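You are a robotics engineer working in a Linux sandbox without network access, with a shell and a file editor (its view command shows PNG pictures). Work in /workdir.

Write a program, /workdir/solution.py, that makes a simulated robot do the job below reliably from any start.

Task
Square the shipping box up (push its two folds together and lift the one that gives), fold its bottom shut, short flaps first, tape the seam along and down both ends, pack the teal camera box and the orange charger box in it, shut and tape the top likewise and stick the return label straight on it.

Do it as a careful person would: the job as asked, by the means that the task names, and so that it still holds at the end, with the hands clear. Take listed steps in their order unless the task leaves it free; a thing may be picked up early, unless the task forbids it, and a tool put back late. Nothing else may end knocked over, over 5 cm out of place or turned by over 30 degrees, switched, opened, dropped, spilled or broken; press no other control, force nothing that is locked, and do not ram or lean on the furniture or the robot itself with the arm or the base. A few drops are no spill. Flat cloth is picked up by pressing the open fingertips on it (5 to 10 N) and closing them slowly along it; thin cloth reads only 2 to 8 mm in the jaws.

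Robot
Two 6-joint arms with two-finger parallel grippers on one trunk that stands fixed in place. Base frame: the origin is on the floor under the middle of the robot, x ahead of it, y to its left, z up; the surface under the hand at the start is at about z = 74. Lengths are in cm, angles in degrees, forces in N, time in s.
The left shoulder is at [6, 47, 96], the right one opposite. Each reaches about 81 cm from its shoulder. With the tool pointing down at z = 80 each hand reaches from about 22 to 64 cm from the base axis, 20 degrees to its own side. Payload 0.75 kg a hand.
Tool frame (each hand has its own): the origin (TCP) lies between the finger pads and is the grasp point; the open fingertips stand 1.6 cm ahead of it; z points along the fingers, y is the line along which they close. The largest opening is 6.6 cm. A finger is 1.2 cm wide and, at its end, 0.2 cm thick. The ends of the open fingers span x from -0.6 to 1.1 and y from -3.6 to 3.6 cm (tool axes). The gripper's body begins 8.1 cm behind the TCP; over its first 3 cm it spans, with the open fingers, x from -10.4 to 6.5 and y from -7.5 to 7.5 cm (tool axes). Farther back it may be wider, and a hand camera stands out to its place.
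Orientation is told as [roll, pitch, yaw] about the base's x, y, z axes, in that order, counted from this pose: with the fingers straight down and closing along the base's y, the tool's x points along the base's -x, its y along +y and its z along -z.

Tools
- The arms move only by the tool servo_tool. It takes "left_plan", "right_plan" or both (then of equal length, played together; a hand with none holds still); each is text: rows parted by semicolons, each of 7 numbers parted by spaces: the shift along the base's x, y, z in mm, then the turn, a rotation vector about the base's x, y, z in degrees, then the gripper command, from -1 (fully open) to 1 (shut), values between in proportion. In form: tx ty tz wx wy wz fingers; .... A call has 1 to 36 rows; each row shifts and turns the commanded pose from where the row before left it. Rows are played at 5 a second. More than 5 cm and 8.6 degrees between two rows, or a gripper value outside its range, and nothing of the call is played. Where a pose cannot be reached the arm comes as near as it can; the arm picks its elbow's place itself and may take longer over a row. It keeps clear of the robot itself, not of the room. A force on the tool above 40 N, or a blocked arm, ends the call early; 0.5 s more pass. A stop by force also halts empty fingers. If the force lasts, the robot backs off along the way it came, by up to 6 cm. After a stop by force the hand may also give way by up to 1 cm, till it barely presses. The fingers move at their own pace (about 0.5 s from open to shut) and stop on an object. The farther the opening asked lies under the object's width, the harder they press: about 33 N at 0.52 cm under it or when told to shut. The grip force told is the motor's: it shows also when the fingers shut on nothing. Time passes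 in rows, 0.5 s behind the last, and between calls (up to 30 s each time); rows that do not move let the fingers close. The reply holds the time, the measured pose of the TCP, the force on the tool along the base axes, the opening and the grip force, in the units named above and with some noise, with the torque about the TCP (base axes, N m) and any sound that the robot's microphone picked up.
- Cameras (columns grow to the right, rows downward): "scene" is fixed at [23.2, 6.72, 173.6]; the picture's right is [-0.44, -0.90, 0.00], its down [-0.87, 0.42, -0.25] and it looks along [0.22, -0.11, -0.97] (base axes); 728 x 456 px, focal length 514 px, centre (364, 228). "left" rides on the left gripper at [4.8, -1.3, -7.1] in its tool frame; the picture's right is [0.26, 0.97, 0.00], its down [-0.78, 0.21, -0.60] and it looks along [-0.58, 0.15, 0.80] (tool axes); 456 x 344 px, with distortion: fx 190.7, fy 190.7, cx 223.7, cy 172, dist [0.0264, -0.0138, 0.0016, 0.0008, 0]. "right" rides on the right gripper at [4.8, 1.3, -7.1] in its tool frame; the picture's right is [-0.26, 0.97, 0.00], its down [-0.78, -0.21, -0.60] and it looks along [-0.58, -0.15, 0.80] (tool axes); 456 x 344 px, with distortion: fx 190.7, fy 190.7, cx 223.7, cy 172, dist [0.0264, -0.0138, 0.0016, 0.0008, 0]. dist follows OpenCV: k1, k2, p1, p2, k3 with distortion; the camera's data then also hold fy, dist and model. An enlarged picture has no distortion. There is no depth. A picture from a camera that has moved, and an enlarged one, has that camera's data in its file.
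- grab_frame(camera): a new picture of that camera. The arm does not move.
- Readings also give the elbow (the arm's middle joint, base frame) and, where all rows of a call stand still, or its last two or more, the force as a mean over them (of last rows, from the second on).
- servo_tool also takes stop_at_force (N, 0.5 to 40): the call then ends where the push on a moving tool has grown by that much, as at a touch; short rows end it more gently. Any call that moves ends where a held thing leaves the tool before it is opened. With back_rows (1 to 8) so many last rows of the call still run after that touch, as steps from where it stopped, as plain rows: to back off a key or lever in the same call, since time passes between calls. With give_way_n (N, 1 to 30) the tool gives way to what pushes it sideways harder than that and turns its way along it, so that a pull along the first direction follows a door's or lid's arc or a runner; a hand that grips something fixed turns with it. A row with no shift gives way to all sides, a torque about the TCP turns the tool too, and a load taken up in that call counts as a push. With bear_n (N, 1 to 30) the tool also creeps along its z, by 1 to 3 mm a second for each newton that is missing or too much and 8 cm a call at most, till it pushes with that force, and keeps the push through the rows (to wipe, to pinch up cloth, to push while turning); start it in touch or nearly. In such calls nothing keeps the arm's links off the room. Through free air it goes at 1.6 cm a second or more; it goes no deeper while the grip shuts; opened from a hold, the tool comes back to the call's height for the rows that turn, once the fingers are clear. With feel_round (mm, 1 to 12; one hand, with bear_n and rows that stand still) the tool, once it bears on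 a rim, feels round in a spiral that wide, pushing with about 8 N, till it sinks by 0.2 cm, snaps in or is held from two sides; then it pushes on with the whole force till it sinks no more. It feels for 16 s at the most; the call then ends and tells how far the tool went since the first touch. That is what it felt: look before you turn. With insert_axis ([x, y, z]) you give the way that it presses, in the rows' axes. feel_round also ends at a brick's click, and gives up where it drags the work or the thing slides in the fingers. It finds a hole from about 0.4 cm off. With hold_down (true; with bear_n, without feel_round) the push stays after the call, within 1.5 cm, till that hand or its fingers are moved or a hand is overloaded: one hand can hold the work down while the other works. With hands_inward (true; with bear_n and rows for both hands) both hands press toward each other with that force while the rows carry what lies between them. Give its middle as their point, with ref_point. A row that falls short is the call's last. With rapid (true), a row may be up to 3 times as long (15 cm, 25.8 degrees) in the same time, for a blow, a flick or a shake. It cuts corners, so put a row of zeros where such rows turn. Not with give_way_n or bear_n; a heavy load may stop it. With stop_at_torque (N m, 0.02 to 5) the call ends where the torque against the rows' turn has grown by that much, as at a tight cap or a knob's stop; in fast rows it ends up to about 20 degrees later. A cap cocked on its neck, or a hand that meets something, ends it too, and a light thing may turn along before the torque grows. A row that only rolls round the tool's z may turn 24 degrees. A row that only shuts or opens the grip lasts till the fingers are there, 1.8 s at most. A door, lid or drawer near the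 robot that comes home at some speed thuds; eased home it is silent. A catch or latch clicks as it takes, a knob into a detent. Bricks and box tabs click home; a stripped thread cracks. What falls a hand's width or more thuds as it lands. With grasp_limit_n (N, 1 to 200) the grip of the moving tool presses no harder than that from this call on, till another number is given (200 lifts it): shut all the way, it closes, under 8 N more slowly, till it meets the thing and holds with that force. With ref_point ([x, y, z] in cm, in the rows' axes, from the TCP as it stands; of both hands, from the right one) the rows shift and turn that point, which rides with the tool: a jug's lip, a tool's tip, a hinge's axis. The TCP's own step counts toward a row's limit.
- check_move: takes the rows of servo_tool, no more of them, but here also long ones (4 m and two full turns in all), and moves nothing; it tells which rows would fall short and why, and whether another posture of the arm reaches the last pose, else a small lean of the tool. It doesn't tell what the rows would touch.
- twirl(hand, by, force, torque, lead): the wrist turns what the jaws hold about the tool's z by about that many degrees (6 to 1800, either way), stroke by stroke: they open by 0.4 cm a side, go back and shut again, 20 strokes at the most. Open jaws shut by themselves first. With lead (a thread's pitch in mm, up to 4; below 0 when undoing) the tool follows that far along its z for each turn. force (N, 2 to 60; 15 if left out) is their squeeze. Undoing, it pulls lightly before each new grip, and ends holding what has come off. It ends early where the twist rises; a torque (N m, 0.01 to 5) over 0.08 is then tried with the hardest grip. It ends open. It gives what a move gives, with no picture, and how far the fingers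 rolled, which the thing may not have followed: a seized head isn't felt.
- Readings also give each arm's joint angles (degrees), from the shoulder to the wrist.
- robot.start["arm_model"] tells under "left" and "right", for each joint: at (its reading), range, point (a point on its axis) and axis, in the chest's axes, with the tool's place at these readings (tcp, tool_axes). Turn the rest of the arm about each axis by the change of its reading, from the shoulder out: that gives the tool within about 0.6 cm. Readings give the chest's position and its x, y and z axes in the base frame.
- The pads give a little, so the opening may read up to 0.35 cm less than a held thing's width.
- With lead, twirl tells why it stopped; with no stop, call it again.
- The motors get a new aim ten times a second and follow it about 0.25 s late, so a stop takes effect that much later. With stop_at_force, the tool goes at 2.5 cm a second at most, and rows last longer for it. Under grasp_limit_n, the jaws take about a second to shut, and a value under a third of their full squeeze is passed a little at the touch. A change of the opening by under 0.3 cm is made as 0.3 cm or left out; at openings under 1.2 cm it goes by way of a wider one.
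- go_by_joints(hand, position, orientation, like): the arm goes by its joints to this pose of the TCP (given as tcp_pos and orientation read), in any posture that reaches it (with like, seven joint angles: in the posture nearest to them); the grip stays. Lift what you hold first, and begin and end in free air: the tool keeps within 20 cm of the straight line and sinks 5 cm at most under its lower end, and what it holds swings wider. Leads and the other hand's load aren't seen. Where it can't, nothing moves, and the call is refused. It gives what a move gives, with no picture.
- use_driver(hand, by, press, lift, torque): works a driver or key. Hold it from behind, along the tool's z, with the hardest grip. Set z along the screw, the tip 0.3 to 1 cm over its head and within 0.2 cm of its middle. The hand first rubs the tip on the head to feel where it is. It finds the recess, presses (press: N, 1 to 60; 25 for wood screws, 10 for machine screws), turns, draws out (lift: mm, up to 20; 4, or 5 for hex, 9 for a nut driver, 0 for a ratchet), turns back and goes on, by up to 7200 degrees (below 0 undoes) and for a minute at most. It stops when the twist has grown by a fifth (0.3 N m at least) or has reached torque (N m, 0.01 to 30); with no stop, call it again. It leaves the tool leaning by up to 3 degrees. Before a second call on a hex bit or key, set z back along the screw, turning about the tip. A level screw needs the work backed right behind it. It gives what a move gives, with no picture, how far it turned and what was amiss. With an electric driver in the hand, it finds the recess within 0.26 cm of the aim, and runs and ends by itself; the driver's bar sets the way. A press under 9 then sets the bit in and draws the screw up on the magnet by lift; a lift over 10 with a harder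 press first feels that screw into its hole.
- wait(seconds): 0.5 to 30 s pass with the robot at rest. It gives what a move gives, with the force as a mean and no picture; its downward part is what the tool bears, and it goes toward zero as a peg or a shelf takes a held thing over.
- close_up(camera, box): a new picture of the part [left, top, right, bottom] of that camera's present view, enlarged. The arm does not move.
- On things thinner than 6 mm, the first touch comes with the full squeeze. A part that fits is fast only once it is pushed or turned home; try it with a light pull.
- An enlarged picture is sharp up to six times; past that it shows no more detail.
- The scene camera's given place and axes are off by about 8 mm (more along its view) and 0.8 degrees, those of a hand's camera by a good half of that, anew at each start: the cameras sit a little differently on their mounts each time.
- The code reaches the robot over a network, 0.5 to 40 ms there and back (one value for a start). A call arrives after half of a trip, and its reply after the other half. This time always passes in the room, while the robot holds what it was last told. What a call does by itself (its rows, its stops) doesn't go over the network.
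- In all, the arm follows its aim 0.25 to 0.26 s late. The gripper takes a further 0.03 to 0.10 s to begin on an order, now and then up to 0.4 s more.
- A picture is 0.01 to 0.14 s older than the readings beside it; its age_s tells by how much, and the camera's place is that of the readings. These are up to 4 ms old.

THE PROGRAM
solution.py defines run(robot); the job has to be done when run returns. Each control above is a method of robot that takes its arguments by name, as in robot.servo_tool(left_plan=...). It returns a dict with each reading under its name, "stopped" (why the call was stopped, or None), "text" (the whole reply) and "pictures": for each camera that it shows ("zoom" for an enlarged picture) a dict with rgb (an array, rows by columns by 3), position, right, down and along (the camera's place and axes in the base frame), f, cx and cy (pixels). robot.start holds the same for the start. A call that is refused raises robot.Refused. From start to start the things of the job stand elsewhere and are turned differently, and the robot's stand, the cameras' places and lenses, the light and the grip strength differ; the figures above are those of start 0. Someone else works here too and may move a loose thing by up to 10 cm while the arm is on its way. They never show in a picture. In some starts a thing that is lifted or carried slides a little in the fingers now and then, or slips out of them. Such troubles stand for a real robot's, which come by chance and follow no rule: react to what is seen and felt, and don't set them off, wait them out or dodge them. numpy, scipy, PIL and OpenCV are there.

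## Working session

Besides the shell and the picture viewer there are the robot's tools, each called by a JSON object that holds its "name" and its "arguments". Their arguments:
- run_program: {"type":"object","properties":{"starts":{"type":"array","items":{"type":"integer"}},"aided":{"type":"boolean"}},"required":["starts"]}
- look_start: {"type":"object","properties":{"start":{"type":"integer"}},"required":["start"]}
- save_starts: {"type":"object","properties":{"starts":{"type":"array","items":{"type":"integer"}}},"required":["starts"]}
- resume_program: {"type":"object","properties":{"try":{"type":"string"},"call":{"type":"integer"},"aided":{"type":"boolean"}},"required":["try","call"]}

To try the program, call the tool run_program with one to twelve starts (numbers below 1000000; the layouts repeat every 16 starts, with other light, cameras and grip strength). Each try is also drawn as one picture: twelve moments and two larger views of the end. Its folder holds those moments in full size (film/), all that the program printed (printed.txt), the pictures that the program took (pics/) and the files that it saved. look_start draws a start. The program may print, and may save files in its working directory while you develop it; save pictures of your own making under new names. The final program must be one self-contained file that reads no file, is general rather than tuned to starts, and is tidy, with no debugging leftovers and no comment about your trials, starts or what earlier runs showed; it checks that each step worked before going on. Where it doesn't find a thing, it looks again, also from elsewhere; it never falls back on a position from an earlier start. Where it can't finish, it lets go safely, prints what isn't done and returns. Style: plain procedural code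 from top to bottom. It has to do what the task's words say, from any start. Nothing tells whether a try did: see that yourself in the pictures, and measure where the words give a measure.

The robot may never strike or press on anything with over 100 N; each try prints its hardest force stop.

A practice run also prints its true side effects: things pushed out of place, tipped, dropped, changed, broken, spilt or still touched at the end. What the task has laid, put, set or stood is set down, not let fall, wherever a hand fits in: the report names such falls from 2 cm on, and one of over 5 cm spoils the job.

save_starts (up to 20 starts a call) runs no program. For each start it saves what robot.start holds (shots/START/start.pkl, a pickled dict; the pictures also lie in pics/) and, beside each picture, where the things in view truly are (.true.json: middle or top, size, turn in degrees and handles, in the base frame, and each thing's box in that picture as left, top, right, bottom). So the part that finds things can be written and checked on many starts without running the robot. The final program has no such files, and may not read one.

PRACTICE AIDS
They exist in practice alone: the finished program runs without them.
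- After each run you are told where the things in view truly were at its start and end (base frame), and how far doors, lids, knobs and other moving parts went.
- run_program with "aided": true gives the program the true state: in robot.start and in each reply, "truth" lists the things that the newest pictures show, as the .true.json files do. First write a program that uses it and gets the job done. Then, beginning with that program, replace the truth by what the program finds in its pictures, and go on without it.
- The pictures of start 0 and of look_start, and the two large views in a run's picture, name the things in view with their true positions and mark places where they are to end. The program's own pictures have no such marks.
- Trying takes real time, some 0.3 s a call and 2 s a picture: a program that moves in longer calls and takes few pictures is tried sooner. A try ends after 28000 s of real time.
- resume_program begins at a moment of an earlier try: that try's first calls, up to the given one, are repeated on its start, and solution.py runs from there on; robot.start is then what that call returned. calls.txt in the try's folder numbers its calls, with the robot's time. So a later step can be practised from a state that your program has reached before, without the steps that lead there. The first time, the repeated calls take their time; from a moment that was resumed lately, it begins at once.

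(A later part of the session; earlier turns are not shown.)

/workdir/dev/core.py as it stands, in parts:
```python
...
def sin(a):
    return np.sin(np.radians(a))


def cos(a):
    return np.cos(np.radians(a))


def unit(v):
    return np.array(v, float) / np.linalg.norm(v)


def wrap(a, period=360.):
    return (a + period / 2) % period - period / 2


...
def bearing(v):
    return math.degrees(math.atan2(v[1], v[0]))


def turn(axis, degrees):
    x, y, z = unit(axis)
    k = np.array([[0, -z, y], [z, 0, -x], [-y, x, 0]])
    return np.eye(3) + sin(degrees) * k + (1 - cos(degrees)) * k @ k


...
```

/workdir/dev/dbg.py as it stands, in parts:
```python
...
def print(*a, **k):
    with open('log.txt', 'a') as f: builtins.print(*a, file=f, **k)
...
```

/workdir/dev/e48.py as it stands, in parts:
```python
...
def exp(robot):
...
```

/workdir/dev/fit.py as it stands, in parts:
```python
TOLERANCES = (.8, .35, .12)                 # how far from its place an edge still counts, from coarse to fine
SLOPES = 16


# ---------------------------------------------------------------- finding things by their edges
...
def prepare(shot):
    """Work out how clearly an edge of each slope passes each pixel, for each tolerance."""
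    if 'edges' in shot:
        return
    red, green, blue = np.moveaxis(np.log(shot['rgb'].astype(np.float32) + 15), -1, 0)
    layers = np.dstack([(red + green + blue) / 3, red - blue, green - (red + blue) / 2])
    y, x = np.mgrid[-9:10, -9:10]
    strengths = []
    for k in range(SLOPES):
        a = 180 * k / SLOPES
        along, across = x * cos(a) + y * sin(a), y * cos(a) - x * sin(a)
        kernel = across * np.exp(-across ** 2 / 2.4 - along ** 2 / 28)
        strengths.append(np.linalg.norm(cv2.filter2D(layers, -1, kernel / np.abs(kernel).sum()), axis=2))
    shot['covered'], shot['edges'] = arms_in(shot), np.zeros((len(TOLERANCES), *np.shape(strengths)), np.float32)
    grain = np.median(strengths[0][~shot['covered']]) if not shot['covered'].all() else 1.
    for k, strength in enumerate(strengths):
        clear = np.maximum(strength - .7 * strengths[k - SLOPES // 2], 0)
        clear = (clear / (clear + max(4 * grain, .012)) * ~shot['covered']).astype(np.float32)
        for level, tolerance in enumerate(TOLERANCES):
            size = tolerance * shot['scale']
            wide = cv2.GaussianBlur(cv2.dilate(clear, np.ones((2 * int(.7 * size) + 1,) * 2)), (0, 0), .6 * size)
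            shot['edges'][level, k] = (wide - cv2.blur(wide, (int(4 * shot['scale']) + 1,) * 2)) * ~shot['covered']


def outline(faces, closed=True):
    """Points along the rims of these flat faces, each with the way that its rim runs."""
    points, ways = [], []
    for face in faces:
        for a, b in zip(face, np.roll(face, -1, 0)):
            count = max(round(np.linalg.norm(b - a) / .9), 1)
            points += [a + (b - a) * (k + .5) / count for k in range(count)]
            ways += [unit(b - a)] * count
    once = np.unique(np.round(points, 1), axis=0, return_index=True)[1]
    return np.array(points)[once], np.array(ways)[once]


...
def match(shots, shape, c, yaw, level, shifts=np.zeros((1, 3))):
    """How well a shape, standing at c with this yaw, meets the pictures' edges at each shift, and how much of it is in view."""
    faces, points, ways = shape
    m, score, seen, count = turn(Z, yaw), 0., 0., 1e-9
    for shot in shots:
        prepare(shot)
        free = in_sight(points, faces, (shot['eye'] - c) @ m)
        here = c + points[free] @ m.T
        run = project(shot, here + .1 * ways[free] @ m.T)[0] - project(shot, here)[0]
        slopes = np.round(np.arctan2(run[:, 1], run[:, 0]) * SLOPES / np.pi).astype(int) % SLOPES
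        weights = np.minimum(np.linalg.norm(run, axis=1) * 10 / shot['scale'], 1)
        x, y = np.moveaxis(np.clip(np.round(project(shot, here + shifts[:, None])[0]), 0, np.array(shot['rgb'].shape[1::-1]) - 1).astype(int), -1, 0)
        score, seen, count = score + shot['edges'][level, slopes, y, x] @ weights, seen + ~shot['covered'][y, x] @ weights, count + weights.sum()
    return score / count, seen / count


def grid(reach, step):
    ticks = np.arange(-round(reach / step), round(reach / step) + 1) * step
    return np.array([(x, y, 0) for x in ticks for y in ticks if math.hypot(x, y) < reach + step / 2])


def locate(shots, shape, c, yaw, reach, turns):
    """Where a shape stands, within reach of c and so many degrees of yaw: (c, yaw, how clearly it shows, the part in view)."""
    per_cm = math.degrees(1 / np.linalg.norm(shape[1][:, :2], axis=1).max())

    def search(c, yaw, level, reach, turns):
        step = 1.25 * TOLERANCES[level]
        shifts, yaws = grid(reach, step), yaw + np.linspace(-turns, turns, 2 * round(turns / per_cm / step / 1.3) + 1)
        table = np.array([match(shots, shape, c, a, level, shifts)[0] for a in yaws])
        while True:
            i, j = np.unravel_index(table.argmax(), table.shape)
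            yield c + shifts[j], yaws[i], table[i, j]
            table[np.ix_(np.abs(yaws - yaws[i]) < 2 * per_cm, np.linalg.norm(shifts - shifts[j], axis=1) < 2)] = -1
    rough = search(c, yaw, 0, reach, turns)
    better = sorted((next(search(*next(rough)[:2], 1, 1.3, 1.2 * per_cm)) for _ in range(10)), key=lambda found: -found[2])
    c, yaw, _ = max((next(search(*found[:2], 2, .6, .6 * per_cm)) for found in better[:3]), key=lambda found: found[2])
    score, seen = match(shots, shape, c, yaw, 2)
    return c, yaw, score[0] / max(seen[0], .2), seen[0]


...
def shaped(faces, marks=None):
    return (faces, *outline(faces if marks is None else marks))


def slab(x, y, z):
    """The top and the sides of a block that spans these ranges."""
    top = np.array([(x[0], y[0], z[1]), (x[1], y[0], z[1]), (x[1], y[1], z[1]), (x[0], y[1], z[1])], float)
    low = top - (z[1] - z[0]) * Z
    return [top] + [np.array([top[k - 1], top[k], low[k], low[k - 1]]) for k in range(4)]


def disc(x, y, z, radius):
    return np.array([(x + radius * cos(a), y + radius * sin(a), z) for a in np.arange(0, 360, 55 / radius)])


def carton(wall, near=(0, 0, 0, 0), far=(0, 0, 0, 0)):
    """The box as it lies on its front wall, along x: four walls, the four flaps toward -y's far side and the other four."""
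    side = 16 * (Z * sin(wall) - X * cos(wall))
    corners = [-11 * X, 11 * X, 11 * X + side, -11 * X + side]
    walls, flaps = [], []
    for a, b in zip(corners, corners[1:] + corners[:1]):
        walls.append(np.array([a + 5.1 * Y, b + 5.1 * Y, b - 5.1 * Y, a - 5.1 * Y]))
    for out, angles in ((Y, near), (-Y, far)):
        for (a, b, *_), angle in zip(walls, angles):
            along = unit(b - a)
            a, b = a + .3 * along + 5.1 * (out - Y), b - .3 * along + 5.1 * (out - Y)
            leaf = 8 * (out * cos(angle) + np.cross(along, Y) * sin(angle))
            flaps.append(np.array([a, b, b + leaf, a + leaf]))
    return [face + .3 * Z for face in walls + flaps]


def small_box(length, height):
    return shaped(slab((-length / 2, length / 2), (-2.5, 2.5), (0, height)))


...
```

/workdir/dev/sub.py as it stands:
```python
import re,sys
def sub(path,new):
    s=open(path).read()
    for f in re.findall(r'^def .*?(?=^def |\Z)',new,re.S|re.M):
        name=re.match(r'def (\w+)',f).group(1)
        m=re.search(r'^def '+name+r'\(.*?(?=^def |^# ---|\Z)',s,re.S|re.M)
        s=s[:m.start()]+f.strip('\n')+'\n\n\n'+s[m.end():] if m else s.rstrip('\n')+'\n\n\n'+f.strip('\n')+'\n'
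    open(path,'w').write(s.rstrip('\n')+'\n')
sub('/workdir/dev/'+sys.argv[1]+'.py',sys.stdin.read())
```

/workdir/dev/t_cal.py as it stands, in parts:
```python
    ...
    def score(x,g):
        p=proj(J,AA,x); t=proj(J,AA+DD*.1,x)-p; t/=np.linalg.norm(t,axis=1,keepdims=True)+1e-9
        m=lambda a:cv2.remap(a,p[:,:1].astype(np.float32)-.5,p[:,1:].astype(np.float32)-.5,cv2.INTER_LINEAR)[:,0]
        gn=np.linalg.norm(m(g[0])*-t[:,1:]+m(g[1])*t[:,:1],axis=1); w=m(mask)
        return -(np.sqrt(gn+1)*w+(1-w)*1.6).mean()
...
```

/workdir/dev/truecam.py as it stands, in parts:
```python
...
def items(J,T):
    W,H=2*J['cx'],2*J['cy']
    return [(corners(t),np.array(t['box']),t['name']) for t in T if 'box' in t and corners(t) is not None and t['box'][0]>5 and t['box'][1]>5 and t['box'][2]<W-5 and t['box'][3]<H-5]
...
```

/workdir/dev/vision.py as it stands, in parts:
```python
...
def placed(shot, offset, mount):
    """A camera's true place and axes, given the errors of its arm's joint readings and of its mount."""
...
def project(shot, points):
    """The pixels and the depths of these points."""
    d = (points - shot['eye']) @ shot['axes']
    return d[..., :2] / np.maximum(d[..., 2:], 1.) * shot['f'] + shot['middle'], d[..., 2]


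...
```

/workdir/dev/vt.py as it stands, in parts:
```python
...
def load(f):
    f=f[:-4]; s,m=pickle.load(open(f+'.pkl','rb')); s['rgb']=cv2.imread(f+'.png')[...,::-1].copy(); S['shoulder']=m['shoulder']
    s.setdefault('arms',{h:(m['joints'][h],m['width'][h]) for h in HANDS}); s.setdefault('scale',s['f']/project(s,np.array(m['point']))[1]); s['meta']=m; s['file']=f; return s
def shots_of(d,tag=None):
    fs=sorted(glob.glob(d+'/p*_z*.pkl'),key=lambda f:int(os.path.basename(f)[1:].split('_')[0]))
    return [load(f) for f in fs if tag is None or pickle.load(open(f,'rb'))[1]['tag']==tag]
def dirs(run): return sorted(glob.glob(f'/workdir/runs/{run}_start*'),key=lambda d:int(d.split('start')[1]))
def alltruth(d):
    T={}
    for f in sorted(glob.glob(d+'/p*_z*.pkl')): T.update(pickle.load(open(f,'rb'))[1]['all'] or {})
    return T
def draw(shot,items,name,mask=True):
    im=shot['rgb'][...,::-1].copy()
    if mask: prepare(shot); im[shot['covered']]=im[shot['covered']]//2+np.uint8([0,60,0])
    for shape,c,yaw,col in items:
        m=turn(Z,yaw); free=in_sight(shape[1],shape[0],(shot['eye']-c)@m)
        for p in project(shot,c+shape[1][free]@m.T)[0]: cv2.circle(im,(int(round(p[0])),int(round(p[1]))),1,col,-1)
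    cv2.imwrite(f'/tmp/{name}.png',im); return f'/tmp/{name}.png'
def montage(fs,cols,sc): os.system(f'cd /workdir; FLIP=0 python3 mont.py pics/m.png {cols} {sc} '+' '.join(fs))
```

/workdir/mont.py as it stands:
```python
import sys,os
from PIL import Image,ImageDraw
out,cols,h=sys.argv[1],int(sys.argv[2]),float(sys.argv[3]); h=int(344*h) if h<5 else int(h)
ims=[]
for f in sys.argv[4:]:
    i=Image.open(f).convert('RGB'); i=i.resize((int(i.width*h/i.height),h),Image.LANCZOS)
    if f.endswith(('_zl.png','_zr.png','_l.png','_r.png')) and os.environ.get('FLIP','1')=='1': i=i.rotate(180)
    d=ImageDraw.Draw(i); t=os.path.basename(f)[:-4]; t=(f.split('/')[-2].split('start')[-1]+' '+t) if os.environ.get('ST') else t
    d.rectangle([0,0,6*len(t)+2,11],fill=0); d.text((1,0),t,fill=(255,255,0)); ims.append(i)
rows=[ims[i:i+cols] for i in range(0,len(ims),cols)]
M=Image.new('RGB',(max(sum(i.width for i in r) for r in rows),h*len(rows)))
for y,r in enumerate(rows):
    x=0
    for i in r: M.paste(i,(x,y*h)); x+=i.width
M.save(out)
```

View /workdir/pics/m.png

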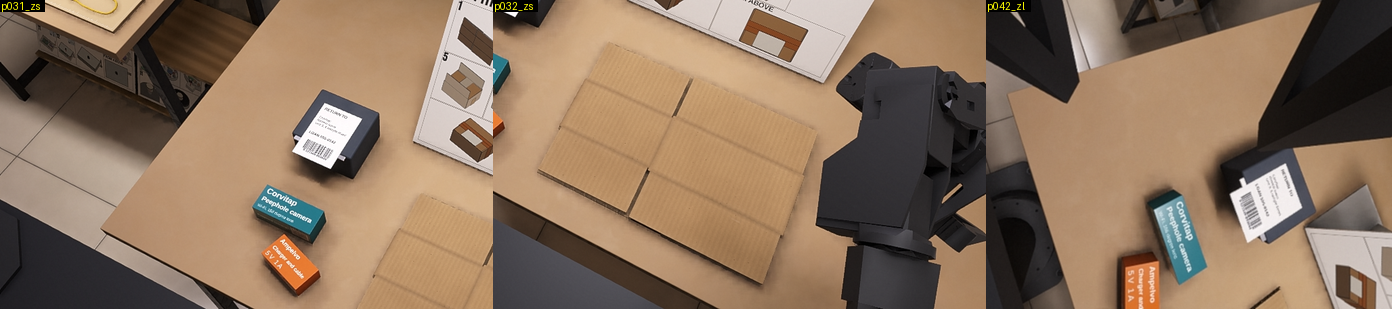

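```bash
cd /workdir && python3 dev/sub.py fit <<'E'
def label_feeder():
    """The label, along x from its free end, on top of its feeder."""
    return shaped(slab((-5.7, 5.7), (-3.8, 3.8), (0, 7.55))[:1] + slab((-2.4, 8.2), (-5.9, 5.9), (0, 7.5)))

def tape_gun():
    """The gun as it lies on its side, its nose toward x."""
    handle = slab((-15.2, -2), (-3.2, -.2), (0, 3))[0]
    return shaped([], [disc(3.7, 1.1, 5.4, 5.4), disc(3.7, 1.1, 5.5, 3.7), disc(14.1, -4.9, 5.6, 1.2), handle])
E
cat > dev/t_z.py <<'E'
exec(open('/workdir/dev/vt.py').read())
SH={'shipping box':(shaped(carton(3.2)),180),'teal camera box':(small_box(11.5,4.2),0),'return label':(label_feeder(),90)}
for d in dirs(108)[::2]+dirs(108)[-1:]:
    st=pickle.load(open(d+'/state_cal.pkl','rb'))[0]; sh=shots_of(d); T=alltruth(d); out=d[-3:]
    for s in sh:
        s['eye'],s['axes']=placed(s,st['offset'].get(s['camera']),st['mount'][s['camera']])
        if s['meta']['tag']=='cal': s['arms']={h:(q+st['offset'][h],w) for h,(q,w) in s['arms'].items()}
    for n,(shape,dy) in SH.items():
        t=T[n]; c=np.array([*t['centre'][:2],74.]); use=[s for s in sh if match([s],shape,c,t['yaw']+dy,0)[1][0]>.5]
        c,yaw,q,seen=locate(use[-3:],shape,c,t['yaw']+dy,2,2)
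        g=np.array([(x,y,z) for x in np.arange(-.6,.61,.15) for y in np.arange(-.6,.61,.15) for z in np.arange(-1.2,1.21,.1)])
        sc=match(use,shape,c,yaw,2,g)[0]; out+=f" | n={len(use)} {g[sc.argmax()]} {sc.max():.2f}"
    print(out)
E
time python3 dev/t_z.py
```

```text
rt0 | n=5 [-0.15 -0.15  0.6 ] 0.25 | n=4 [0.   0.15 0.5 ] 0.41 | n=7 [-0.3  0.   0.7] 0.42
rt2 | n=6 [0. 0. 0.] 0.28 | n=3 [0.   0.15 0.2 ] 0.46 | n=7 [-0.15  0.    0.1 ] 0.38
rt5 | n=6 [ 0.   0.  -0.1] 0.30 | n=5 [ 0.15  0.15 -0.4 ] 0.42 | n=8 [ 0.15  0.15 -0.5 ] 0.40
rt7 | n=9 [0. 0. 0.] 0.23 | n=6 [-0.15  0.   -0.1 ] 0.37 | n=13 [ 0.   0.  -0.1] 0.37
rt9 | n=5 [0. 0. 0.] 0.30 | n=4 [0. 0. 0.] 0.39 | n=8 [0.  0.  0.1] 0.38
t12 | n=5 [0.  0.  0.1] 0.28 | n=3 [ 0.15 -0.15 -0.3 ] 0.47 | n=7 [-0.15  0.    0.2 ] 0.27
t14 | n=4 [ 0.15  0.15 -0.2 ] 0.25 | n=3 [ 0.   0.  -0.2] 0.32 | n=4 [0. 0. 0.] 0.36
real	1m10.625s
user	1m10.331s
sys	0m2.139s
```

```bash
cd /workdir && python3 - <<'E'
s=open('dev/fit.py').read()
s=s.replace("""    red, green, blue = np.moveaxis(np.log(shot['rgb'].astype(np.float32) + 15), -1, 0)
    layers = np.dstack([(red + green + blue) / 3, red - blue, green - (red + blue) / 2])
""","""    red, green, blue = np.moveaxis(np.log(shot['rgb'].astype(np.float32) + 15), -1, 0)
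    layers = shot['layers'] = np.dstack([(red + green + blue) / 3, red - blue, green - (red + blue) / 2])
""")
s=s.replace("""        x, y = np.moveaxis(np.clip(np.round(project(shot, here + shifts[:, None])[0]), 0, np.array(shot['rgb'].shape[1::-1]) - 1).astype(int), -1, 0)
""","""        y, x = pixels_of(shot, here + shifts[:, None])
""")
s=s.replace("def outline(faces, closed=True):",'''def pixels_of(shot, points):
    """Rows and columns; what lies outside the picture falls on its rim, which counts as covered."""
    return np.moveaxis(np.clip(np.round(project(shot, points)[0][..., ::-1]), 0, np.array(shot['rgb'].shape[:2]) - 1).astype(int), -1, 0)


def colours(shot, points):
    """Brightness, redness and greenness at these points, on a log scale; nan where they aren't in view."""
    prepare(shot)
    y, x = pixels_of(shot, points)
    return np.where(shot['covered'][y, x, None], np.nan, shot['layers'][y, x])


def outline(faces):''')
s=s.replace("    return score / count, seen / count\n","    return score / (.75 * seen + .25 * count), seen / count\n")
s=s.replace("def locate(shots, shape, c, yaw, reach, turns):","def locate(shots, shape, c, yaw, reach, turns, allowed=None):")
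s=s.replace("""        table = np.array([match(shots, shape, c, a, level, shifts)[0] for a in yaws])
""","""        table = np.array([match(shots, shape, c, a, level, shifts)[0] for a in yaws])
        if allowed and not level:
            table -= ~allowed(c + shifts)
""")
s=s.replace("    return c, yaw, score[0] / max(seen[0], .2), seen[0]","    return c, yaw, score[0], seen[0]")
s=s[:s.index("def carton(")]+'''def carton(wall, near=FLAT, far=FLAT):
    """The box as it lies along x on its front wall: the walls from that one round by +x, then their flaps toward +y and -y."""
    side = 16.1 * (Z * sin(wall) - X * cos(wall))
    corners = np.array([-11.05 * X, 11.05 * X, 11.05 * X + side, -11.05 * X + side]) + .25 * Z
    ends = list(zip(corners, np.roll(corners, -1, 0)))
    faces = [np.array([a + 5.1 * Y, b + 5.1 * Y, b - 5.1 * Y, a - 5.1 * Y]) for a, b in ends]
    for out, angles in ((Y, near), (-Y, far)):
        for (a, b), angle in zip(ends, angles):
            along = unit(b - a)
            a, b, leaf = a + .3 * along + 5.1 * out, b - .3 * along + 5.1 * out, 8 * (out * cos(angle) + np.cross(along, Y) * sin(angle))
            faces.append(np.array([a, b, b + leaf, a + leaf]))
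    return faces


def box_faces(rim, wall, flaps):
    """The box's faces as it lies (rim None) or as it stands, about its middle, with its upper rim so high."""
    if rim is None:
        return carton(wall, flaps)
    faces = carton(wall, flaps)[:12 if rim > 15 else 8]
    return [(face - np.mean(faces[:4], (0, 1))) @ turn(X, 90).T + (rim - 5) * Z for face in faces]


'''+s[s.index("def small_box("):]
s=s.replace("SLOPES = 16\n","SLOPES = 16\nFLAT = (0, 0, 0, 0)\n")
s+='''

def table_edge(shots, c, tan, outward, nearest, farthest):
    """The table's edge that lies this way from c, as (its outward normal, its distance from the base axis along that)."""
    best = -1, None
    for out in map(heading, outward + np.arange(-14, 14.1, 1)):
        offsets = np.arange(nearest, farthest, .3)
        points = c + offsets[:, None, None] * out + np.arange(-22, 22.1)[:, None] * np.cross(out, Z)
        woody = [np.exp(-(((colours(shot, points) - shade) / [.7, .14, .1]) ** 2).sum(-1)) for shot, shade in zip(shots, tan)]
        step = np.nansum([wood[:-4] - wood[4:] for wood in woody], axis=(0, 2))
        if step.max() > best[0]:
            best = step.max(), (out, c @ out + offsets[step.argmax() + 2])
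    return best
'''
open('dev/fit.py','w').write(s)
E
cat > dev/t_edge.py <<'E'
exec(open('/workdir/dev/vt.py').read())
import warnings; warnings.simplefilter('ignore')
fs=[]
for d in dirs(108):
    sh=shots_of(d,'start'); T=alltruth(d); out=d.split('start')[1].rjust(3)
    if len(sh)<6: sh.insert(1,None)
    use=[sh[i] for i in (0,1,3,4) if sh[i]]; c=np.array([*T['shipping box']['centre'][:2],74.])
    tan=[np.nanmedian(colours(s,np.array([44,5,74.])+grid(25,1.5)),axis=0) for s in use]
    a=table_edge(use,np.array([40,5,74.]),tan,180,2,24); b=table_edge(use,np.array([48,20,74.]),tan,90,6,45)
    out+=' near %.0f x=%.1f %.0f left %.0f y=%.1f %.0f'%(a[0],a[1][1]/a[1][0][0],wrap(bearing(a[1][0])-180),b[0],(b[1][1]-45*b[1][0][0])/b[1][0][1],bearing(b[1][0])-90)
    for n,L,h in (('teal camera box',11.5,4.2),('orange charger box',9,3.4)):
        p=np.array([*T[n]['centre'][:2],74+h])+grid(1.8,.6)
        out+=' |'+' '.join('%5.2f'%(np.nanmedian(colours(s,p)[:,1])-t[1]) for s,t in zip(use,tan))
    print(out,np.array(tan)[:,1])
    if d.endswith(('t1','t8','t12','t14')):
        for s in (use[0],use[-2]):
            P=np.array([o*k+np.cross(o,Z)*t+74*Z for o,k in (a[1],b[1]) for t in np.arange(-80,80.)]); fs.append(draw(s,[(([],P,None),np.zeros(3),0,(0,255,0))],f'f{len(fs)}',False))
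montage(fs,4,.7)
E
time python3 dev/t_edge.py
```

```text
  0 near 124 x=23.3 0 left 41 y=47.5 2 |-0.63 -0.62 -0.92 -1.07 | 0.65  0.64 -0.17   nan [0.35 0.35 0.37 0.34]
  1 near 127 x=32.7 1 left 67 y=42.6 -1 |-1.08 -1.09 -1.14 -0.76 | 0.57  0.55  0.20   nan [0.31 0.31 0.25 0.26]
  2 near 109 x=27.8 0 left 41 y=42.2 0 |-0.46 -0.45 -0.69   nan |-0.03 -0.03  0.22 -0.22 [0.34 0.34 0.36 0.33]
  4 near 108 x=28.1 0 left 52 y=47.3 0 |-1.08 -1.03 -0.69 -0.90 |-0.01  0.02 -0.11   nan [0.39 0.39 0.38 0.45]
  5 near 115 x=27.5 0 left 51 y=51.8 0 |-1.06 -1.08 -0.60 -0.95 | 0.64  0.65 -0.39   nan [0.42 0.42 0.3  0.41]
  6 near 117 x=22.5 1 left 45 y=46.4 0 |-1.04 -1.01 -0.72   nan |-0.35 -0.35 -0.17 -0.20 [0.36 0.36 0.4  0.37]
  7 near 123 x=27.6 1 left 87 y=42.5 0 |-1.06 -1.04 -0.57 -1.05 | 0.74  0.78  0.01 -0.21 [0.4  0.4  0.39 0.33]
  8 near 106 x=21.7 -1 left 99 y=36.5 0 |-0.95 -1.13 -0.89 -1.14 | 0.70  0.76  0.57   nan [0.42 0.42 0.42 0.41]
  9 near 122 x=21.8 0 left 52 y=47.6 1 |-1.18 -1.13 -0.54   nan | 0.34  0.35  0.27  0.42 [0.37 0.37 0.34 0.37]
 10 near 116 x=22.3 -1 left 39 y=57.0 -1 |-1.10 -1.13 -0.93   nan | 0.54  0.47 -0.34 -0.30 [0.38 0.38 0.36 0.41]
 12 near 133 x=26.9 0 left 33 y=47.0 0 |-0.71 -0.73 -0.64   nan | 0.47  0.46 -0.37 -0.24 [0.43 0.43 0.44 0.4 ]
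 14 near 62 x=27.2 0 left 16 y=52.2 -1 |  nan -0.63 -0.74 |  nan -0.37   nan [0.5  0.41 0.39]
real	0m32.065s
user	0m30.945s
sys	0m0.683s
```

View /workdir/pics/m.png

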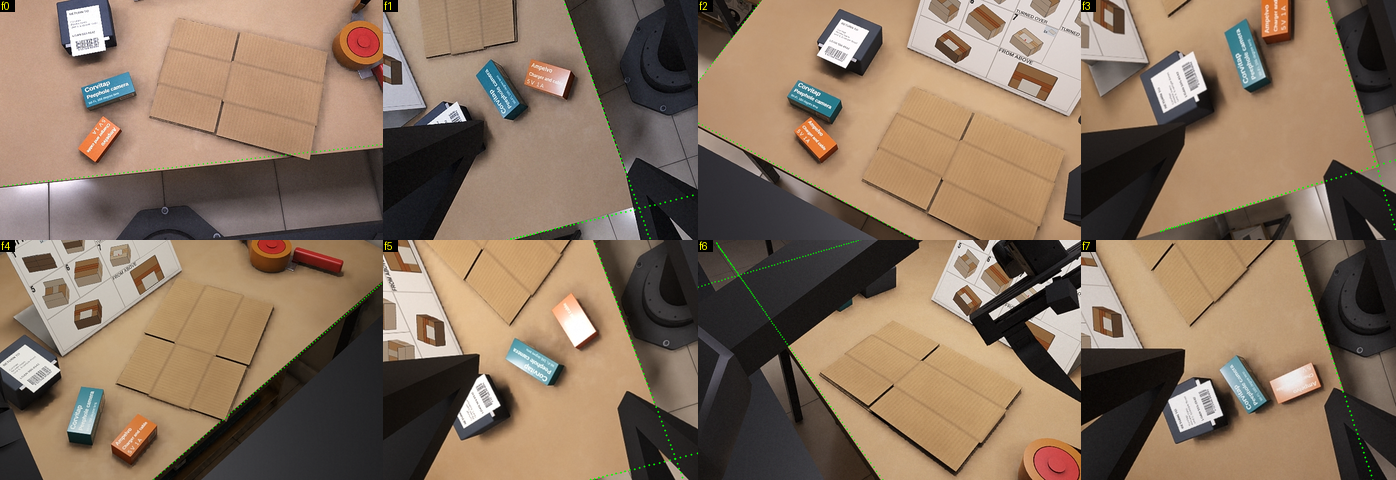

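```bash
cd /workdir && grep -hn -E "^\s+.*(drag_flat|bend_back_flap|crack_walls|push_folds|stand_up|carry|fold_short_flaps|shut_bottom|shut_top|take_gun|tape_seam|return_gun|turn_over|spread_long|pack|slide_box|take_label|stick_label)\(" $(ls dev/e[0-9]*.py | sort -V | tail -28) | cut -c1-210 | awk '!s[$0]++' | tail -42; ./l 040 150 | tail -32; ./l 044 150 | tail -8
```

```text
4:    stand_up(c,u,v,np.array([39,-6,74.]),Y); print(see_standing()); mark('stood')
4:    fold_short_flaps(c,u,18.1); park(*HANDS); print(see_standing()); mark('short')
17:    g, a = see_gun(); take_gun(g, a); show(); mark('gun')
29:    g, a = see_gun(); take_gun(g, a); show(); mark('gun')
5:    fold_short_flaps(c,u,18.1,2.5); park(*HANDS); mark('short')
8:    g, a = see_gun(); take_gun(g, a, m); show(); mark('gun')
5:    tape_seam(c, m, 18.3); zoom('scene', c+18*Z, 14); snap('left'); mark('taped')
8:    S['way'] = take_gun(*see_gun(), m); mark('gun')
9:    tape_seam(c, m, 18.3); mark('taped')
10:    return_gun(S['way'])
5:    tape_seam(c, m, 18.3); mark('taped')
6:    return_gun(S['way'])
5:    turn_over(c, u, np.array([42,-8,TABLE])); park(*HANDS); mark('over')
9:    pack('orange charger box',c,u,-3.5); park('left'); mark('orange')
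11:    pack('teal camera box',c,u,3.4); park('left'); see_standing(); mark('packed'); zoom('scene',c+5*Z,14)
5:    pack('teal camera box',c,u,4.8,13); park('left'); mark('teal')
7:    pack('orange charger box',c,u,-1.1,0); park('left'); mark('packed')
9:    slide_box(c,u,10.3,(-25,-25),np.array([42,-11,TABLE]),heading(174)); park(*HANDS); mark('back')
11:    shut_top(c,u,10.3,(-25,-25)); mark('shut')
14:    S['way'] = take_gun(*see_gun(), m); mark('gun')
15:    tape_seam(c, m, 10.5); mark('taped')
16:    return_gun(S['way'])
5:    slide_box(c,u,10.3,(-25,-25),np.array([44,-11.5,TABLE]),heading(174)); park(*HANDS); mark('back')
7:    shut_top(c,u,10.3,(-25,-25)); mark('shut')
10:    S['way'] = take_gun(*see_gun(), m); mark('gun')
11:    tape_seam(c, m, 10.5); mark('taped')
12:    return_gun(S['way'])
5:    roll=take_label(*see_label(),c,u); lab()
6:    stick_label(c,u,10.5,roll); park(*HANDS); lab(); zoom('scene',c+10*Z,13); mark('done')
== 040_start3
[66] T c=43.8 -1.9 74.2 yaw=-88 tilt=0 bK=-88 tF=1 wK=166 wL=14 wR=14
  touch left 6 43.32 11.78 76.00 8 -7 -6
[76] L p=45.1 7.3 77.4 e=1.6 0.7 1.2 eR=-1 -1 1 F=-9 16 12 w=0.0
[76] R p=44.9 -21.4 88.8 e=0.4 -0.5 0.1 eR=-0 0 -1 F=1 -6 -4 w=6.6
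[77] T c=45.2 -4.1 74.2 yaw=-89 tilt=0 bK=-89 tF=1 wK=126 wL=54 wR=54
[78] L p=45.1 5.2 76.2 e=1.5 1.4 0.2 eR=0 0 2 F=1 11 3 w=0.0
[78] R p=45.3 -14.2 91.3 e=1.1 -1.0 1.1 eR=1 -1 -1 F=-10 -17 8 w=6.61
[79] T c=45.9 -8.9 74.2 yaw=-87 tilt=0 bK=-89 tF=1 wK=75 wL=105 wR=105
[80] L p=45.1 5.3 76.0 e=1.5 1.5 0.1 eR=-0 -0 2 F=2 5 3 w=0.0
[80] R p=45.3 -14.1 91.3 e=1.1 -0.8 1.0 eR=1 -1 -1 F=1 -6 18 w=6.6
[82] T c=45.4 -9.0 74.3 yaw=-85 tilt=2 bF=2 bK=-88 tF=1 wK=68 wL=112 wR=112
MARK upright 82 t= 103.0
[83] R p=43.8 -8.4 87.9 e=-0.2 0.1 -0.1 eR=0 -0 -0 F=-9 -8 2 w=6.57
[84] T c=45.4 -9.0 74.2 yaw=-85 tilt=1 bF=1 bK=-88 tF=1 wK=48 wL=132 wR=132
[86] T c=45.3 -9.0 74.2 yaw=-85 tilt=0 bF=1 bK=-88 tF=0 wK=47 wL=133 wR=133
[88] T c=45.1 -9.5 74.2 yaw=-85 tilt=0 bF=1 bK=-88 tF=0 wK=87 wL=93 wR=93
[90] T c=45.1 -9.5 74.2 yaw=-85 tilt=0 bF=1 bK=-88 wK=93 wL=87 wR=87
MARK square 90 t= 133.9
[94] L p=44.5 4.0 83.2 e=1.2 1.0 0.4 eR=-1 0 2 F=-8 20 5 w=6.6
[94] R p=46.8 -24.0 83.0 e=1.3 -1.9 0.2 eR=1 1 -4 F=-4 -15 4 w=6.54
[95] T c=45.4 -9.0 74.4 yaw=-83 tilt=1 bF=1 bK=-88 tF=0 wK=92 wL=88 wR=88
[96] L p=37.6 4.1 90.3 e=-0.0 -0.6 0.9 eR=-1 -1 0 F=-8 7 4 w=6.59
[96] R p=39.3 -19.7 89.6 e=-0.5 0.8 0.2 eR=1 -1 2 F=-11 -7 2 w=6.57
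[97] T c=39.5 1.2 76.8 yaw=-86 tilt=14 bF=1 bK=-89 tF=0 wK=141 wL=39 wR=39
[98] L p=37.6 4.1 88.7 e=-0.0 -0.6 0.8 eR=-1 -1 0 F=-2 5 6 w=6.58
[98] R p=39.4 -19.6 88.0 e=-0.4 0.9 0.2 eR=1 -1 1 F=2 -3 4 w=6.56
[99] T c=39.4 3.0 76.9 yaw=-86 tilt=14 bF=1 bK=-89 tF=0 wK=151 wL=29 wR=29
[101] T c=39.4 2.6 74.2 yaw=-86 tilt=0 bF=1 bK=-89 tF=0 wK=134 wL=46 wR=46
MARK stood 101 t= 151.0
[99] T c=45.3 -8.8 74.2 yaw=-86 tilt=0 bF=1 bK=-88 bR=-2 tF=0 wK=90 wL=90 wR=90
[101] T c=36.2 -7.7 82.9 yaw=-87 tilt=40 bF=1 bK=-88 bR=-2 tF=1 wK=92 wL=88 wR=88
[103] T c=30.9 -5.7 87.6 yaw=-89 tilt=89 bF=1 bK=-88 bR=-2 tF=1 wK=91 wL=89 wR=89
[104] R p=42.1 -17.0 97.1 e=0.1 -0.2 0.0 eR=0 0 -0 F=9 4 12 w=0.24
[105] T c=30.7 -5.6 87.1 yaw=-89 tilt=90 bF=1 bK=-88 bR=1 tF=2 wK=91 wL=89 wR=89
[108] T c=30.7 -5.6 87.1 yaw=-89 tilt=90 bF=1 bK=-88 bR=1 wK=91 wL=89 wR=89
(array([38.9 , -5.55, 74.  ]), array([-0.02,  1.  , -0.  ]), array([ 1.  ,  0.02, -0.  ]))
MARK stood 108 t= 157.8
```

```bash
cd /workdir && for r in 038 040 050 052 086 087 093; do echo "--$r"; sed -n '/^def exp/,$p' runs/${r}_start3*/solution.py | grep -v "^def exp" | cut -c1-230 | head -12; done; ./l 038 130 | grep -v '^\[.*[LR] p=' | head -30;  ./l 052 130 | grep -E 'T |MARK' | tail -12
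```

```text
--038
    init(robot); sync()
    c,u,v=see_lying()
    drag_flat(c,u,v,np.array([43,-2,74.]),-heading(-84)); c,u,v=see_lying(); mark('placed')
    bend_back_flap(c,u,v); c,u,v=see_lying(); mark('bent')
    crack_walls(c,u,v); c,u,v=see_lying(); mark('cracked')
    push_folds(c,u,v,6); c,u,v=see_lying(); mark('square')
    roll_box(c+Z*8.1,u,90,np.array([38,-8,87.1]),-45,(40,40),4); see_standing(); mark('stood')
--040
    init(robot); c,u,v=see_lying()
    push_folds(c,u,v,6); c,u,v=see_lying(); mark('square')
    if see_wall()<60: return
    roll_box(c+Z*8.1,u,90,np.array([38,-8,87.1]),-45,(40,40),4); see_standing(); mark('stood')
--050
    init(robot); c,u,v=see_standing(); print(c,u)
    if START%16==3 and 'dry' in os.getcwd(): c,u=np.array([39,-6,74.]),Y
    carry(c,u,18.1,np.array([42,-7,74.]),heading(160)); park('right'); mark('carried')
    c,u,v=see_standing(); print(c,u)
    fold_short_flaps(c,u,18.1); park(*HANDS); mark('short')
    c,u,v=see_standing(); print(c,u)
    fold_long_flaps(c,u,18.1,-88); park('right'); show(); print(see_standing()); mark('shut')
--052
    init(robot)
    c,u,v=see_standing(); print(c,u)
    fold_short_flaps(c,u,18.1,2.5); park(*HANDS); mark('short')
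    c,u,v=see_standing(); print(c,u)
    fold_long_flaps(c,u,18.1,-88); park('right'); show(); print(see_standing()); mark('shut')
--086
    init(robot)
    c,u,v=see_standing()
    fold_long_flaps(c,u,18.1,(-88,0),np.array([42,-11,TABLE]),heading(174)); mark('shut')
    c, m, v = see_standing(); S['box'] = c, m
    set_grip('right',OPEN,grasp_limit_n=20.5)
    S['way'] = take_gun(*see_gun(), m); mark('gun')
    tape_seam(c, m, 18.3); mark('taped')
    return_gun(S['way'])
    move(left=[(None,None,None,FREE),(S['goal']['left'][0]+4*Z+4*v,)]); park(*HANDS); print(see_standing()); mark('done')
    zoom('scene',c+11*m+14*Z,12)
    w=[look_pose('right',c-22*m-8*v+22*Z,c-11.3*m+14*Z)]; ready(right=w); set_grip('right',OPEN); zoom('right',c-11.3*m+14*Z,7)
--087
    init(robot)
    c, m = S['box']; v = np.cross(m, Z)
    tape_seam(c, m, 18.3); mark('taped')
    return_gun(S['way'])
    move(left=[(None,None,None,FREE),(S['goal']['left'][0]+4*Z+4*v,)]); park(*HANDS); print(see_standing()); mark('done')
    zoom('scene',c+11*m+14*Z,12)
    w=[look_pose('right',c-22*m-8*v+22*Z,c-11.3*m+14*Z)]; ready(right=w); set_grip('right',OPEN); zoom('right',c-11.3*m+14*Z,7)
--093
    init(robot)
    c, u, v = see_standing()
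    turn_over(c, u, np.array([42,-8,TABLE])); park(*HANDS); mark('over')
    c, u, v = see_standing()
    spread_long_flaps(c,u,10.3,np.array([42,3,TABLE]),heading(180)); park(*HANDS); mark('spread')
    c, u, v = see_standing(); print(c,u)
    pack('orange charger box',c,u,-3.5); park('left'); mark('orange')
    c, u, v = see_standing()
    pack('teal camera box',c,u,3.4); park('left'); see_standing(); mark('packed'); zoom('scene',c+5*Z,14)
== 038_start3
[3] T c=41.5 0.0 74.2 yaw=-70 tilt=0 wK=178 wL=2
  touch left 7 41.49 0.03 77.18 7 -8 -7
  touch right 7 48.48 -19.18 77.16 7 4 -3
[24] T c=44.4 -1.7 74.2 yaw=-88 tilt=0 wK=178 wL=2
MARK placed 24 t= 22.9
  touch right 9 31.56 -18.16 77.19 2 6 -7
[41] T c=44.4 -1.7 74.2 yaw=-88 tilt=0 bK=-89 wK=178 wL=2
MARK bent 41 t= 49.5
  touch right 10 35.38 -10.63 75.21 4 7 -7
[59] T c=44.4 -1.7 74.4 yaw=-88 tilt=2 bF=2 bK=-90 wK=135 wL=45 wR=45
[65] T c=43.8 -1.9 74.2 yaw=-88 tilt=0 bK=-88 tF=1 wK=166 wL=14
MARK cracked 65 t= 79.7
  touch left 5 43.32 11.78 76.14 9 -5 -7
[74] T c=44.0 -1.8 74.4 yaw=-87 tilt=1 bK=-88 tF=0 wK=159 wL=21 wR=21
[76] T c=44.7 -3.6 74.5 yaw=-87 tilt=2 bK=-89 tF=0 wK=133 wL=47 wR=47
[78] T c=46.1 -5.7 74.7 yaw=-85 tilt=3 bK=-87 tF=0 wK=106 wL=74 wR=74
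[81] T c=44.7 4.0 75.0 yaw=-90 tilt=4 bK=-87 tF=0 wK=137 wL=43 wR=43
MARK upright 81 t= 98.8
[83] T c=45.0 10.8 74.4 yaw=-90 tilt=1 bK=-87 tF=0 wK=138 wL=42 wR=42
[85] T c=44.9 14.4 74.2 yaw=-88 tilt=0 bF=0 bK=-87 tF=1 tL=1 wK=144 wL=36 wR=36
[87] T c=44.4 19.4 74.2 yaw=-92 tilt=0 bF=0 bK=-87 tF=1 wK=166 wL=14
[89] T c=44.0 19.8 74.2 yaw=-94 tilt=0 bF=0 bK=-87 tF=1 wK=166 wL=14
[91] T c=44.0 19.8 74.2 yaw=-94 tilt=0 bF=0 bK=-87 tF=1 wK=166 wL=14
MARK square 91 t= 109.5
[96] T c=41.1 24.1 74.6 yaw=-108 tilt=2 bK=-137 wK=178 wL=2
[98] T c=40.3 23.9 74.2 yaw=-104 tilt=0 bK=-89 wK=178 wL=2
[100] T c=40.3 23.9 74.2 yaw=-104 tilt=0 bK=-89 wK=178 wL=2
[102] T c=40.3 23.9 74.2 yaw=-104 tilt=0 bK=-89 wK=178 wL=2
MARK stood 102 t= 128.4
[135] T c=38.9 -14.0 87.1 yaw=-18 tilt=90 bF=1 bK=-88 bL=155 bR=148 tK=3 wK=93 wL=87 wR=87
MARK short 138 t= 236.8
[139] T c=38.8 -14.2 87.1 yaw=-18 tilt=90 bF=1 bK=-88 bL=103 bR=103 wK=92 wL=88 wR=88
[149] T c=38.8 -14.1 87.1 yaw=-18 tilt=90 bF=1 bK=-88 bL=100 bR=100 tK=1 wK=92 wL=88 wR=88
[170] T c=38.9 -14.4 87.1 yaw=-17 tilt=90 bF=1 bK=90 bL=96 bR=92 tF=2 tK=1 wK=92 wL=88 wR=88
MARK far 170 t= 283.3
[174] T c=38.9 -14.4 87.1 yaw=-17 tilt=90 bF=1 bK=90 bL=96 bR=93 tF=2 tK=1 wK=92 wL=88 wR=88
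[185] T c=42.5 -9.4 87.1 yaw=-8 tilt=91 bF=2 bK=91 bL=97 bR=103 tF=-3 tK=18 tL=2 wK=91 wL=89 wR=89
MARK near 185 t= 300.2
[187] T c=42.3 -9.4 87.2 yaw=-4 tilt=90 bF=1 bK=90 bL=108 bR=92 tK=9 tL=1 wK=92 wL=88 wR=88
[190] T c=42.4 -9.2 87.2 yaw=-4 tilt=90 bF=1 bK=90 bL=109 bR=92 tF=-0 tK=9 tL=1 wK=92 wL=88 wR=88
MARK shut 190 t= 308.1
```

```bash
cd /workdir && python3 - <<'E'
import json
for l in open('runs/040_start3/data.jsonl'):
    j=json.loads(l); T={t['name']:t for t in j['r'].get('truth',[])}
    print(j['n'],j['name'][:5],T.get('shipping box',{}).get('centre'),T.get('shipping box left wall',{}).get('now'),len(T),end=' | ')
E
echo; python3 - <<'E'
import json,glob
seen={}
for f in glob.glob('/workdir/runs/*/data.jsonl'):
    for l in open(f):
        r=json.loads(l)['r']
        if r.get('stopped'): seen.setdefault(str(r['stopped'])[:25],(str(r['stopped'])[:150]))
        if r.get('heard'): seen.setdefault('H'+str(r['heard'])[:8],r['heard'])
for k,v in seen.items(): print(v)
E
```

```text
67 go_by [43.7, -1.9, 74.2] 11.8 16 | 68 go_by [43.7, -1.9, 74.2] 11.8 16 | 69 servo [43.7, -1.9, 74.2] 8.2 16 | 70 servo [43.7, -1.9, 74.2] 8.1 16 | 71 servo [43.7, -1.9, 74.2] 8.1 16 | 72 servo [43.7, -1.9, 74.2] 8.1 16 | 73 servo [43.7, -1.9, 74.2] 8.1 16 | 74 servo [43.7, -1.9, 74.2] 8.1 16 | 75 servo [43.7, -1.9, 74.2] 8.1 16 | 76 servo [45.2, -4.1, 74.2] 54.2 16 | 78 servo [45.9, -8.9, 74.2] 104.7 16 | 80 servo [45.9, -8.9, 74.2] 105.6 16 | 81 servo [45.4, -9.0, 74.3] 112.4 16 | 83 servo [45.4, -9.0, 74.2] 132.2 16 | 85 wait [45.3, -9.0, 74.2] 132.7 16 | 87 servo [45.1, -9.5, 74.2] 93.3 16 | 89 servo [45.1, -9.5, 74.2] 87.0 16 | 91 go_by [45.1, -9.5, 74.2] 87.0 16 | 92 go_by [45.1, -9.5, 74.2] 87.0 16 | 93 servo [45.2, -8.5, 74.2] 87.8 16 | 94 servo [45.4, -9.0, 74.4] 87.8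 16 | 96 servo [39.5, 1.2, 76.8] 38.8 16 | 98 servo [39.4, 3.0, 76.9] 29.4 16 | 100 servo [39.4, 2.6, 74.2] 45.5 16 | 
rip
stopped in row 6 (right hand): the force on the tool passed its limit at 40 N (the readings are from after the stop); the commanded pose is now the me
stopped in row 36 (right hand): the force on the tool passed its limit at 40 N (the readings are from after the stop); the commanded pose is now the m
stopped in row 11 (left hand): the force on the tool passed its limit at 40 N (the readings are from after the stop); the commanded pose is now the me
stopped in row 5 (right hand): the force on the tool passed its limit at 41 N (the readings are from after the stop); the commanded pose is now the me
stopped in row 24 (right hand): the force on the tool passed its limit at 40 N (the readings are from after the stop); the commanded pose is now the m
snap
stopped in row 4 (right hand): the force on the tool passed its limit at 40 N (the readings are from after the stop); the commanded pose is now the me
snap, rip
rip, rip
stopped in row 6 (left hand): the force on the tool passed its limit at 40 N (the readings are from after the stop); the commanded pose is now the mea
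stopped in row 1 (right hand): the force on the tool passed its limit at 41 N (the readings are from after the stop); the commanded pose is now the me
stopped in row 1 (left hand): the force on the tool passed its limit at 49 N (the readings are from after the stop); the commanded pose is now the mea
stopped in row 4 (left hand): the force on the tool passed its limit at 48 N (the readings are from after the stop); the commanded pose is now the mea
stopped in row 5 (left hand): the force on the tool passed its limit at 50 N (the readings are from after the stop); the commanded pose is now the mea
stopped in row 7 (left hand): the force on the tool passed its limit at 52 N (the readings are from after the stop); the commanded pose is now the mea
stopped in row 15 (right hand): the arm was blocked; the commanded pose is now the measured one
rip, snap
stopped in row 3 (right hand): the force on the tool passed its limit at 40 N (the readings are from after the stop); the commanded pose is now the me
```

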